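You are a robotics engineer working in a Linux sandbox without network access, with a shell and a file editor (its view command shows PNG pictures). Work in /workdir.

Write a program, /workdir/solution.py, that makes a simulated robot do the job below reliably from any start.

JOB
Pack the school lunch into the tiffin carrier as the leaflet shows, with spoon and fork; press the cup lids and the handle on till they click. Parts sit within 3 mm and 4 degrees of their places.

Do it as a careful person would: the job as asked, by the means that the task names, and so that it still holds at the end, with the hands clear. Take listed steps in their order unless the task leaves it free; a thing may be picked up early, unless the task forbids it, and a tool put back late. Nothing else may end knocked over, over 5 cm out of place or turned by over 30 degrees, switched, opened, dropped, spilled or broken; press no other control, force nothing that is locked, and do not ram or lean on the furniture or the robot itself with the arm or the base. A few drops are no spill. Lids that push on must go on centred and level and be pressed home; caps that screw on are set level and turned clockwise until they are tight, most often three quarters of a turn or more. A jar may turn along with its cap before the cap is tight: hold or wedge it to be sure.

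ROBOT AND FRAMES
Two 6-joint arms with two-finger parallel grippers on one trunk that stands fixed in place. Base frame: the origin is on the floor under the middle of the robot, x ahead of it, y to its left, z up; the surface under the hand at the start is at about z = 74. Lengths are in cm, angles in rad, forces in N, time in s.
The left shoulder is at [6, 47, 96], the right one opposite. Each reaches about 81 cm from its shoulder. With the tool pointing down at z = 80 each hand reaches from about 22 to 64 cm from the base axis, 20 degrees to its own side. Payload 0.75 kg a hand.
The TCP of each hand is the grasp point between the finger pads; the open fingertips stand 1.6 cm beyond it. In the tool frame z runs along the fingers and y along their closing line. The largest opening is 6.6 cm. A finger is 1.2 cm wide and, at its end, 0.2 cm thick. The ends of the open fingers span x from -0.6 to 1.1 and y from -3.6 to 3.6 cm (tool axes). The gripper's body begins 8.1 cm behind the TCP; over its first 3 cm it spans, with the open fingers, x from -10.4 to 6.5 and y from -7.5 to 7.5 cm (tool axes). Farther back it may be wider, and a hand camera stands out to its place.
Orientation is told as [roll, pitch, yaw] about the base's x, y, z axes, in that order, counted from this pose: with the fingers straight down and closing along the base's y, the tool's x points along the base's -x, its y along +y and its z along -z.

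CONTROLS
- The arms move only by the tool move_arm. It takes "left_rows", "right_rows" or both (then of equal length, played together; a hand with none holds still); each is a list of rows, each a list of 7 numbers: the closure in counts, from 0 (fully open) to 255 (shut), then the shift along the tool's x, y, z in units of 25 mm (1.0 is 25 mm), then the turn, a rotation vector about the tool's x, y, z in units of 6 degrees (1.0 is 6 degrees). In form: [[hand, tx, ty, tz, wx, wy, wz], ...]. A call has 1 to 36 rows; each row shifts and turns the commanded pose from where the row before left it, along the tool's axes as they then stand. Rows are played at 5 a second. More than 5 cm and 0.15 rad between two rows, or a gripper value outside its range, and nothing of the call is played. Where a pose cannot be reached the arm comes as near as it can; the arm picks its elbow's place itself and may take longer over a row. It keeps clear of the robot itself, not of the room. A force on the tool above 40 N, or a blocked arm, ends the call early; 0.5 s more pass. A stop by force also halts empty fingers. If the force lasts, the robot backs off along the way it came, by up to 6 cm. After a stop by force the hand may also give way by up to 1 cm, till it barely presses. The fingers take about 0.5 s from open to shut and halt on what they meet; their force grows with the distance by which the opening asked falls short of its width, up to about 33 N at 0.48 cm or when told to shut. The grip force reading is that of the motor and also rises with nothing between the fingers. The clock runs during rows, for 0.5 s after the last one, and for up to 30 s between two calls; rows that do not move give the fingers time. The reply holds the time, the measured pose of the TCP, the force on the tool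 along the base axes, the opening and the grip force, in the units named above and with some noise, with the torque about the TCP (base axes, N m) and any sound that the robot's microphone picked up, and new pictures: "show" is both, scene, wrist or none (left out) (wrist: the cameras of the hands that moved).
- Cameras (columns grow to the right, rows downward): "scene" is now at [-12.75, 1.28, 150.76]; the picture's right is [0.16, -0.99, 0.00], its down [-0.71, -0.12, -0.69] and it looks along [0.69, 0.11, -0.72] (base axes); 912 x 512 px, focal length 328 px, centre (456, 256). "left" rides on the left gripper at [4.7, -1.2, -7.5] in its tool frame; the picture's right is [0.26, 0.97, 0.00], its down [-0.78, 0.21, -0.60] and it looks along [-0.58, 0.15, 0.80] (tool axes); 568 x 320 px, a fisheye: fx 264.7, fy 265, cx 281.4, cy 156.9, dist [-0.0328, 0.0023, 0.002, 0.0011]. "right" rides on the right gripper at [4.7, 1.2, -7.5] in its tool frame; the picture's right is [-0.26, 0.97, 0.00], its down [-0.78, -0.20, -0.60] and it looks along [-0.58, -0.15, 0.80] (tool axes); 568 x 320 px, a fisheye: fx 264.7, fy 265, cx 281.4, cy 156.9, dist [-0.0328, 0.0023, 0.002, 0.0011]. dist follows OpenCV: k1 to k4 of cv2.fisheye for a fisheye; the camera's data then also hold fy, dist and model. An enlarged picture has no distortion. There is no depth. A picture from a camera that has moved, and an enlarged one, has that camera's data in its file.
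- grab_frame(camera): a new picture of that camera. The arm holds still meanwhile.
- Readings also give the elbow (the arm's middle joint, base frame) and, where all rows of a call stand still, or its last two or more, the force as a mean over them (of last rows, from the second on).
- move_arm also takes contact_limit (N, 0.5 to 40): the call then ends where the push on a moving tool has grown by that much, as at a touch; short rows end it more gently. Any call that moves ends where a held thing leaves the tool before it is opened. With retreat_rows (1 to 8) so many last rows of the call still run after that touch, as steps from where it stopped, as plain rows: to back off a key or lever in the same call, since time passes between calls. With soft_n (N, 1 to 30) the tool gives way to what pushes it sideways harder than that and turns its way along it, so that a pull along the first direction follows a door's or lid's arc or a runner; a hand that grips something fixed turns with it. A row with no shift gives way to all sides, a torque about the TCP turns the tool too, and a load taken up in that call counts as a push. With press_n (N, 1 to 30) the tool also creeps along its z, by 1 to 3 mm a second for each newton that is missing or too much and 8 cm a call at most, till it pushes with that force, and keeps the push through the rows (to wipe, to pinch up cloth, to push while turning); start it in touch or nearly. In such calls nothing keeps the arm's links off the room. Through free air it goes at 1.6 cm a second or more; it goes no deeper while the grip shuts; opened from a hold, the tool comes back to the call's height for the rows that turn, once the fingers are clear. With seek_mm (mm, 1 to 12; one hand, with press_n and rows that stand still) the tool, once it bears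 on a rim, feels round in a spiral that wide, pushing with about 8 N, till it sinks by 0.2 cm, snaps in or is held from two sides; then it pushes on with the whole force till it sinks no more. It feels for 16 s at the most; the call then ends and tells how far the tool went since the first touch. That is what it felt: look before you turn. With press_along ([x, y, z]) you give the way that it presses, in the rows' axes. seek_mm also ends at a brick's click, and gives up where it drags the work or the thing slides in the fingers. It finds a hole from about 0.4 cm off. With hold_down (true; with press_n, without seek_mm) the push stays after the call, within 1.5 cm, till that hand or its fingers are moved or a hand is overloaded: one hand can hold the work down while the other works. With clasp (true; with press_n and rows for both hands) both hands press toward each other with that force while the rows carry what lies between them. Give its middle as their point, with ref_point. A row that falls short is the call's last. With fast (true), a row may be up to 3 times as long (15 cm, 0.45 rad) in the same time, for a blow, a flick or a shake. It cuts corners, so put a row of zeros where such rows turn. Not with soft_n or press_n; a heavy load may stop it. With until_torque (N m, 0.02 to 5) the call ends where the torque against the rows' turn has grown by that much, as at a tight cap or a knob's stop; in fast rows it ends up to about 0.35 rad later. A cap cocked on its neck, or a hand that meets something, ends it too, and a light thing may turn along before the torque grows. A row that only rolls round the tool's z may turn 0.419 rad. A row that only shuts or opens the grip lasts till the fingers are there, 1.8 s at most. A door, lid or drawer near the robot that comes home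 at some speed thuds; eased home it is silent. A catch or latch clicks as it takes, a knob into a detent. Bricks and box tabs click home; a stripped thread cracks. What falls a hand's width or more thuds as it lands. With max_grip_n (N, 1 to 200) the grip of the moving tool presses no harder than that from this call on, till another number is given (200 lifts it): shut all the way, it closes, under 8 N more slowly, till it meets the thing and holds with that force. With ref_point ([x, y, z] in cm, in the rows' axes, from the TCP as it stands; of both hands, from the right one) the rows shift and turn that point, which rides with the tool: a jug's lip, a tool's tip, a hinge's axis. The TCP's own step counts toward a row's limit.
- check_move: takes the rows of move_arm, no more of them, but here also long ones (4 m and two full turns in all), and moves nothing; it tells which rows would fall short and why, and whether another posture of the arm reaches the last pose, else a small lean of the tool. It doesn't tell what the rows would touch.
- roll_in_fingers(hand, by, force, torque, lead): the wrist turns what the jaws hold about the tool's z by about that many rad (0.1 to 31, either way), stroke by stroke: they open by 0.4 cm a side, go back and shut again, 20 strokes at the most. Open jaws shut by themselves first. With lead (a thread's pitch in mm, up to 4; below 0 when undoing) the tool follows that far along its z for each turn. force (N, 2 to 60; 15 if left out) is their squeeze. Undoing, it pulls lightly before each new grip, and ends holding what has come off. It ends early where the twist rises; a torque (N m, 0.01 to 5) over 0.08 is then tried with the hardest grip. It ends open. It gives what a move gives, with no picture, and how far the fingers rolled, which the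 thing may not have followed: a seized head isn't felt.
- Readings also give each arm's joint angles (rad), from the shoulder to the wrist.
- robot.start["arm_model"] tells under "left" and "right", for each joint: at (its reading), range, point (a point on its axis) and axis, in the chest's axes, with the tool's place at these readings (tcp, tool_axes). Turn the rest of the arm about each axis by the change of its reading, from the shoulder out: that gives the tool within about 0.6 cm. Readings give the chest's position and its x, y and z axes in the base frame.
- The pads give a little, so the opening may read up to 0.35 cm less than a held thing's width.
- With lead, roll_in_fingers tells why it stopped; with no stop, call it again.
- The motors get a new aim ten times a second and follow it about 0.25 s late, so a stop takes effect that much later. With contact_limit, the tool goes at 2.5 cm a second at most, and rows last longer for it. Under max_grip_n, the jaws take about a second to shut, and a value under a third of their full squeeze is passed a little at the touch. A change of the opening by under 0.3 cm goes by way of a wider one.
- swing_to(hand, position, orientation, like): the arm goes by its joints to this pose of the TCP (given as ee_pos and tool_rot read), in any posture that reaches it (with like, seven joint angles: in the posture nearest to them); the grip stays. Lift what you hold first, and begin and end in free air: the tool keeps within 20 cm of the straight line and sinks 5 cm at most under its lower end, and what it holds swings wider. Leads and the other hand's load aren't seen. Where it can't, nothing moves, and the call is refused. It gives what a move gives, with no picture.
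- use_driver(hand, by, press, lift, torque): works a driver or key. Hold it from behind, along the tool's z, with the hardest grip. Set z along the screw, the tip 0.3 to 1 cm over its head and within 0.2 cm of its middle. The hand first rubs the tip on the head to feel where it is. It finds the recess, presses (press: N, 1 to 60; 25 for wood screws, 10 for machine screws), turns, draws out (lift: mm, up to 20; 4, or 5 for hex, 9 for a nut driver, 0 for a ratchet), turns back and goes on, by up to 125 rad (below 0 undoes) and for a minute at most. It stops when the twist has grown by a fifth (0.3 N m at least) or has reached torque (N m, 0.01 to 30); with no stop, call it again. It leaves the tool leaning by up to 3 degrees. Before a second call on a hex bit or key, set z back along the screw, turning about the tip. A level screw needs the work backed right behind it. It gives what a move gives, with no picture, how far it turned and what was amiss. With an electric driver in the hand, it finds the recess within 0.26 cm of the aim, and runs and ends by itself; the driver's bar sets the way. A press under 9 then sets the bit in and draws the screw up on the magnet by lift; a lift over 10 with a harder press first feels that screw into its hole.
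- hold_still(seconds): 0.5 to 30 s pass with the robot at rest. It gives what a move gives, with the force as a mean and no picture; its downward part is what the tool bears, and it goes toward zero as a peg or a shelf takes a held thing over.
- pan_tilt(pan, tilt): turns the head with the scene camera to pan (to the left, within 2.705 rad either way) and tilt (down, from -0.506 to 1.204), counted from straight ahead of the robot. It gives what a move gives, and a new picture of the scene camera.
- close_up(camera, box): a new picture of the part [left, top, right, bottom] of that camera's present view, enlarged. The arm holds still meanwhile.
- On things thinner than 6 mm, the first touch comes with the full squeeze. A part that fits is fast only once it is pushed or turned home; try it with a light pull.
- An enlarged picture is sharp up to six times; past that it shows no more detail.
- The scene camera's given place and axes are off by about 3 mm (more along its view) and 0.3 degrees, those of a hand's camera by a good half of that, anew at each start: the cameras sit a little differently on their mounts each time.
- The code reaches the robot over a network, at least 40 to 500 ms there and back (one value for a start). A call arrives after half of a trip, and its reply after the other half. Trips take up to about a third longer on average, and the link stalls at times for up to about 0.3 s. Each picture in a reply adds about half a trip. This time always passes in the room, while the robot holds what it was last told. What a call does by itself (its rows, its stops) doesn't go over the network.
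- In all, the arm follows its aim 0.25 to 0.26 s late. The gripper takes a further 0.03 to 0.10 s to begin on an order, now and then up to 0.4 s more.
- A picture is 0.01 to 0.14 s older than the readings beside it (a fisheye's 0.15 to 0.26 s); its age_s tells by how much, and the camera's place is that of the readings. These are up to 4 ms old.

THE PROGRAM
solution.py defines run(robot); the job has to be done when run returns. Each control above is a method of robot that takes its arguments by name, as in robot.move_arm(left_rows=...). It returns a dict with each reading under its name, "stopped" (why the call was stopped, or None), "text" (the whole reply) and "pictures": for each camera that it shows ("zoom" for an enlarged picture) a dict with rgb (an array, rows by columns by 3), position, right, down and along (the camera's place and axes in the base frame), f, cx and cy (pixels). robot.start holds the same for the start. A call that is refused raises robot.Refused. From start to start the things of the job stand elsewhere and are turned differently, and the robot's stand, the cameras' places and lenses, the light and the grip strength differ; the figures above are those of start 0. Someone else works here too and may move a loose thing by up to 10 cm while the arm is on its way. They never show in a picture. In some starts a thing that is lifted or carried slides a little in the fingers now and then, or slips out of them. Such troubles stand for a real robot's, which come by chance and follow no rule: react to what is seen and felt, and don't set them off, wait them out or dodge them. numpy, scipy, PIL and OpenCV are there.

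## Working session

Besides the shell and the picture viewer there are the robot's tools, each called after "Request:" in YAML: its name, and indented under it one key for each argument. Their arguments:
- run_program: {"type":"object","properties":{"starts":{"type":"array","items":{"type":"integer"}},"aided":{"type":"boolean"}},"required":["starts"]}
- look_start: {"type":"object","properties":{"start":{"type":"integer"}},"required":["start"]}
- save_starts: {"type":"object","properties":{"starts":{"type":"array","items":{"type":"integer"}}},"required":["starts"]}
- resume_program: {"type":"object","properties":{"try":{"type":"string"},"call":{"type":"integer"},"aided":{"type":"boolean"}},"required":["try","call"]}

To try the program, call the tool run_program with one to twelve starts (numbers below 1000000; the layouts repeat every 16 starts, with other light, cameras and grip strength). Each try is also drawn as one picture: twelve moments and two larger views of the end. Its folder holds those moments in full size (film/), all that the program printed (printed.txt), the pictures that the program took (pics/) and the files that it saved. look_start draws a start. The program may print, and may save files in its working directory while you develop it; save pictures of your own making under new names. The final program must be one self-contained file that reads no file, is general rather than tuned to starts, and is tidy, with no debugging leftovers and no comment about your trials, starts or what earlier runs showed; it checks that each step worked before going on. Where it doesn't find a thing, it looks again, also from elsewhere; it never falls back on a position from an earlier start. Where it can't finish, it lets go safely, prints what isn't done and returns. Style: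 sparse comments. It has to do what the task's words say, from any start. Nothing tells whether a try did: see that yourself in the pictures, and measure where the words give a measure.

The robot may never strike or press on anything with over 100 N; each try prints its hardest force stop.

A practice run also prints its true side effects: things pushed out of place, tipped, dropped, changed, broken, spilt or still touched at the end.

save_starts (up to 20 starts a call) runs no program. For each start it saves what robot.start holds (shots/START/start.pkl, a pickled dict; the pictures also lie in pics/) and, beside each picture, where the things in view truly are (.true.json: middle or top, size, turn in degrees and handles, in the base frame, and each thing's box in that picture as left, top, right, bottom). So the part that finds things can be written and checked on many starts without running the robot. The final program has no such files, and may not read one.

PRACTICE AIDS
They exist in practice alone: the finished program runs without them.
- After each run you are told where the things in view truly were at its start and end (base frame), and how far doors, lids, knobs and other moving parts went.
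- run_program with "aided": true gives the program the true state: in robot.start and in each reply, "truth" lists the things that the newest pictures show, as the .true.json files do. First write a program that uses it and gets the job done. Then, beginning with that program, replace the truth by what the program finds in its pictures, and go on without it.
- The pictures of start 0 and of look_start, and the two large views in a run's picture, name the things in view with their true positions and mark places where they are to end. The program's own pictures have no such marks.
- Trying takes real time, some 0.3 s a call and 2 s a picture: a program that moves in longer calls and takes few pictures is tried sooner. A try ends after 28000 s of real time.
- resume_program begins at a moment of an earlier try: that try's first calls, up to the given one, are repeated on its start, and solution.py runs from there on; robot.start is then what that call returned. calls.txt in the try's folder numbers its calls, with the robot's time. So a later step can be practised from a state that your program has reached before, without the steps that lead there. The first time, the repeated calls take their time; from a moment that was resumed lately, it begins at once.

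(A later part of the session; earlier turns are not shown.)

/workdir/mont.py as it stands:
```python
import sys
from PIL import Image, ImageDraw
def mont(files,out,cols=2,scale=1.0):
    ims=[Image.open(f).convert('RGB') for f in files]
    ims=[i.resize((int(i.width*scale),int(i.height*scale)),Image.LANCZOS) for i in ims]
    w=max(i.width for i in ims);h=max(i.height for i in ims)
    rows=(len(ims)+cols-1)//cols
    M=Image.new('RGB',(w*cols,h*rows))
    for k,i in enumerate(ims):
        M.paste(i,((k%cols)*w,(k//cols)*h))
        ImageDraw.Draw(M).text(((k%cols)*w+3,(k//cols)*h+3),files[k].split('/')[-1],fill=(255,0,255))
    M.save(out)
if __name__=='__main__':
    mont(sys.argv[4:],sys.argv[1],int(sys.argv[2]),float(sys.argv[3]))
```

Request:
run_program:
  starts: [155,156]

```text
start 155: the program ran to its end; ended at 318 s after 119 calls; force stops 0; side effects: none; picture: runs/044_start155/film.png
truly, at the start (base frame, cm): tiffin carrier frame middle [57.5, 23.2, 83.8], turned -92.0 degrees; noodle tin middle [62.2, 40.3, 76.8], turned 90.0 degrees; plain tin middle [61.4, 55.1, 76.8], turned 99.0 degrees; divided tin middle [62.7, 5.8, 76.8], turned 106.0 degrees; tiffin carrier lid middle [63.3, -11.4, 75.4], turned 94.0 degrees; boiled egg half middle [37.3, 16.8, 75.0], turned -161.0 degrees; boiled egg half middle [70.5, 21.0, 75.0], turned -76.0 degrees; sweet rice fritter middle [41.8, 44.2, 75.8], turned -158.0 degrees; sweet rice fritter middle [45.8, 36.0, 75.9], turned -96.0 degrees; sweet rice fritter middle [46.4, 61.5, 75.4], turned -128.0 degrees; sweet rice fritter middle [52.1, 37.7, 75.4], turned -31.0 degrees; stew cup middle [36.8, 28.7, 75.5], turned 113.0 degrees; sauce cup middle [39.9, -14.4, 75.5], turned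 29.0 degrees; tiffin spoon middle [37.3, -6.7, 81.1], turned -95.0 degrees; tiffin fork middle [43.7, -7.3, 81.1], turned -95.0 degrees; carrier handle middle [44.2, 19.7, 76.4], turned 90.0 degrees
truly, at the end (base frame, cm): tiffin carrier frame middle [56.4, 25.2, 83.8], turned -100.0 degrees; noodle tin middle [56.4, 25.1, 77.2], turned 158.0 degrees; plain tin middle [61.4, 55.1, 76.8], turned 99.0 degrees; divided tin middle [62.7, 5.8, 76.8], turned 106.0 degrees; tiffin carrier lid middle [63.3, -11.4, 75.4], turned 94.0 degrees; boiled egg half middle [37.3, 16.8, 75.0], turned -161.0 degrees; boiled egg half middle [70.5, 21.0, 75.0], turned -76.0 degrees; sweet rice fritter middle [41.8, 44.2, 75.8], turned -158.0 degrees; sweet rice fritter middle [45.8, 36.0, 75.9], turned -96.0 degrees; sweet rice fritter middle [46.4, 61.5, 75.4], turned -128.0 degrees; sweet rice fritter middle [52.1, 37.7, 75.4], turned -31.0 degrees; stew cup middle [36.8, 28.7, 75.5], turned 113.0 degrees; sauce cup middle [39.9, -14.4, 75.5], turned 29.0 degrees; tiffin spoon middle [37.3, -6.7, 81.1], turned -95.0 degrees; tiffin fork middle [43.7, -7.3, 81.1], turned -95.0 degrees; carrier handle middle [44.2, 19.7, 76.4], turned 90.0 degrees
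Trying again: something has been moved.
Trying again: the egg seems to be out of reach.
Trying again: the egg seems to be out of reach.
Stopping: I can't find: egg.
Not packed: egg, egg, plain tin, sauce cup, stew cup, cup lid, cup lid, divided tin, fritter, fritter, fritter, fritter, lid, handle, spoon, fork.

start 156: the program ran to its end; ended at 786 s after 591 calls; force stops 0; side effects: none; picture: runs/044_start156/film.png
truly, at the start (base frame, cm): tiffin carrier frame middle [52.9, 22.5, 83.8], turned -90.0 degrees; noodle tin middle [59.0, 39.6, 76.8], turned 85.0 degrees; plain tin middle [58.0, 55.5, 76.8], turned 92.0 degrees; divided tin middle [57.9, 5.5, 76.8], turned 110.0 degrees; tiffin carrier lid middle [57.7, -10.9, 75.4], turned 91.0 degrees; boiled egg half middle [34.9, 40.9, 75.3], turned -105.0 degrees; boiled egg half middle [40.9, 38.4, 75.3], turned -90.0 degrees; sweet rice fritter middle [39.1, 59.9, 75.4], turned 160.0 degrees; sweet rice fritter middle [31.1, 22.7, 75.4], turned 43.0 degrees; sweet rice fritter middle [31.6, 29.4, 75.4], turned 177.0 degrees; sweet rice fritter middle [36.6, 51.0, 75.8], turned 154.0 degrees; stew cup middle [41.0, 9.2, 75.5], turned -133.0 degrees; sauce cup middle [40.0, -0.8, 75.5], turned 59.0 degrees; tiffin spoon middle [33.8, -11.4, 81.1], turned -69.0 degrees; tiffin fork middle [39.8, -9.1, 81.1], turned -69.0 degrees; carrier handle middle [40.8, 21.9, 76.4], turned -81.0 degrees
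truly, at the end (base frame, cm): tiffin carrier frame middle [52.9, 22.5, 83.8], turned -90.0 degrees; noodle tin middle [53.0, 22.4, 77.2], turned -17.0 degrees; plain tin middle [52.9, 22.5, 82.2], turned 14.0 degrees; divided tin middle [53.0, 22.5, 87.2], turned 90.0 degrees; tiffin carrier lid middle [53.0, 22.5, 90.8], turned 141.0 degrees; sweet rice fritter middle [50.8, 20.4, 86.6], turned -90.0 degrees; sweet rice fritter middle [50.7, 24.7, 86.6], turned -113.0 degrees; stew cup middle [53.0, 25.1, 81.7], turned -21.0 degrees; tiffin spoon middle [52.8, 30.0, 89.0], turned -90.0 degrees; tiffin fork middle [52.9, 14.9, 89.0], turned -90.0 degrees; carrier handle middle [52.9, 22.5, 94.7], turned -90.0 degrees; teal cup lid middle [53.1, 19.7, 83.0], turned -170.0 degrees; fine-holed die middle [34.4, -33.9, 76.3], turned 90.0 degrees; threaded spindle middle [34.4, -50.0, 79.6], turned 90.0 degrees; wide-holed die middle [34.4, -42.1, 76.3], turned 90.0 degrees; star die middle [34.4, -25.7, 76.3], turned 90.0 degrees
Trying again: something has been moved.
Trying again: the fork is not where it was.
The lunch is packed.
```

```bash
cd /workdir; cmp solution.py final_042.py && echo same; for d in runs/040_start14[78] runs/04[34]_*; do echo "== $d: left-the-tool $(grep -c 'left the tool' $d/calls.txt)"; cat $d/printed.txt | cut -c1-150; done; ls runs/043_start161 runs/043_start161/film; python3 mont.py /tmp/ends.png 3 0.6 $(for d in runs/04[34]_*; do ls $d/film/*.png | tail -1; done)
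```

```text
same
== runs/040_start147: left-the-tool 0
The lunch is packed.
== runs/040_start148: left-the-tool 0
Trying again: something has been moved.
The lunch is packed.
== runs/043_start149: left-the-tool 0
Trying again: something has been moved.
The lunch is packed.
== runs/043_start150: left-the-tool 0
Trying again: something has been moved.
Trying again: the left arm is held up by something.
The lunch is packed.
== runs/043_start151: left-the-tool 0
Trying again: something has been moved.
The lunch is packed.
== runs/043_start152: left-the-tool 0
The lunch is packed.
== runs/043_start153: left-the-tool 0
Trying again: the left arm was stopped: stopped in row 5 (left hand): the held thing left the tool; the commanded pose is now the measured one.
The lunch is packed.
== runs/043_start154: left-the-tool 0
Trying again: the cup lid is not where it was.
The lunch is packed.
== runs/043_start161: left-the-tool 0
The lunch is packed.
== runs/044_start155: left-the-tool 0
Trying again: something has been moved.
Trying again: the egg seems to be out of reach.
Trying again: the egg seems to be out of reach.
Stopping: I can't find: egg.
Not packed: egg, egg, plain tin, sauce cup, stew cup, cup lid, cup lid, divided tin, fritter, fritter, fritter, fritter, lid, handle, spoon, fork.
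== runs/044_start156: left-the-tool 0
Trying again: something has been moved.
Trying again: the fork is not where it was.
The lunch is packed.
runs/043_start161:
calls.txt
film
film.png
pics
printed.txt
solution.py

runs/043_start161/film:
00_0s.png
01_32s.png
02_80s.png
03_115s.png
04_159s.png
05_203s.png
06_291s.png
07_362s.png
08_458s.png
09_574s.png
10_784s.png
11_904s.png
```

View /tmp/ends.png

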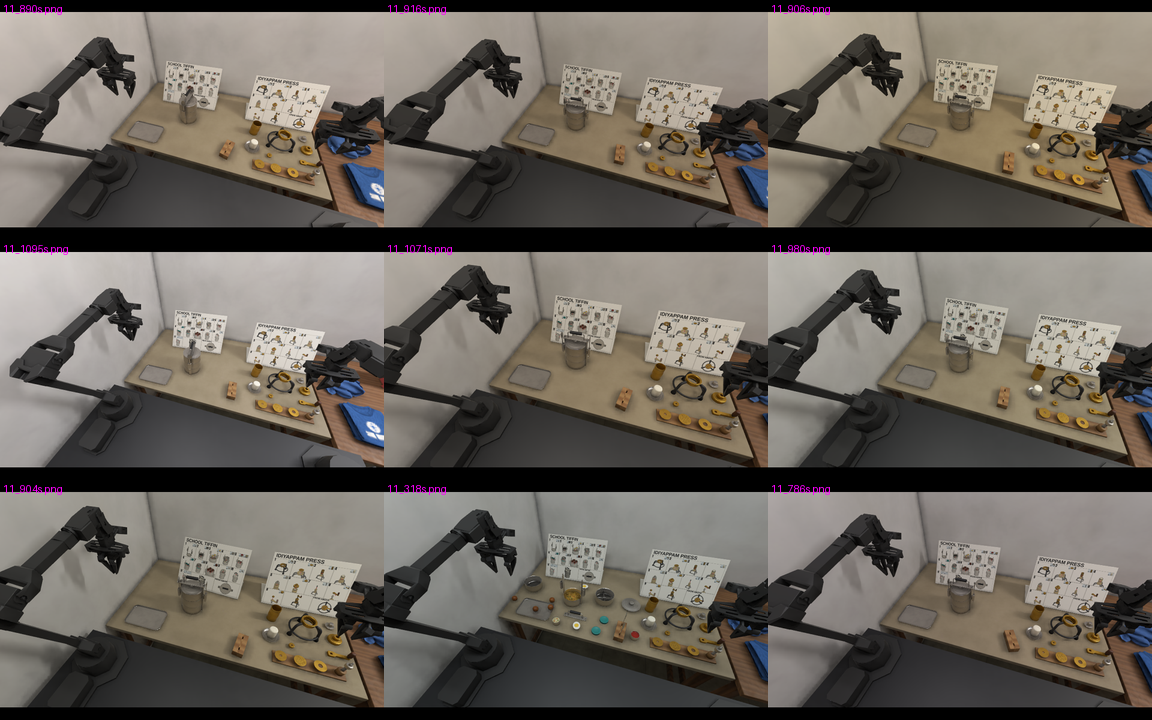

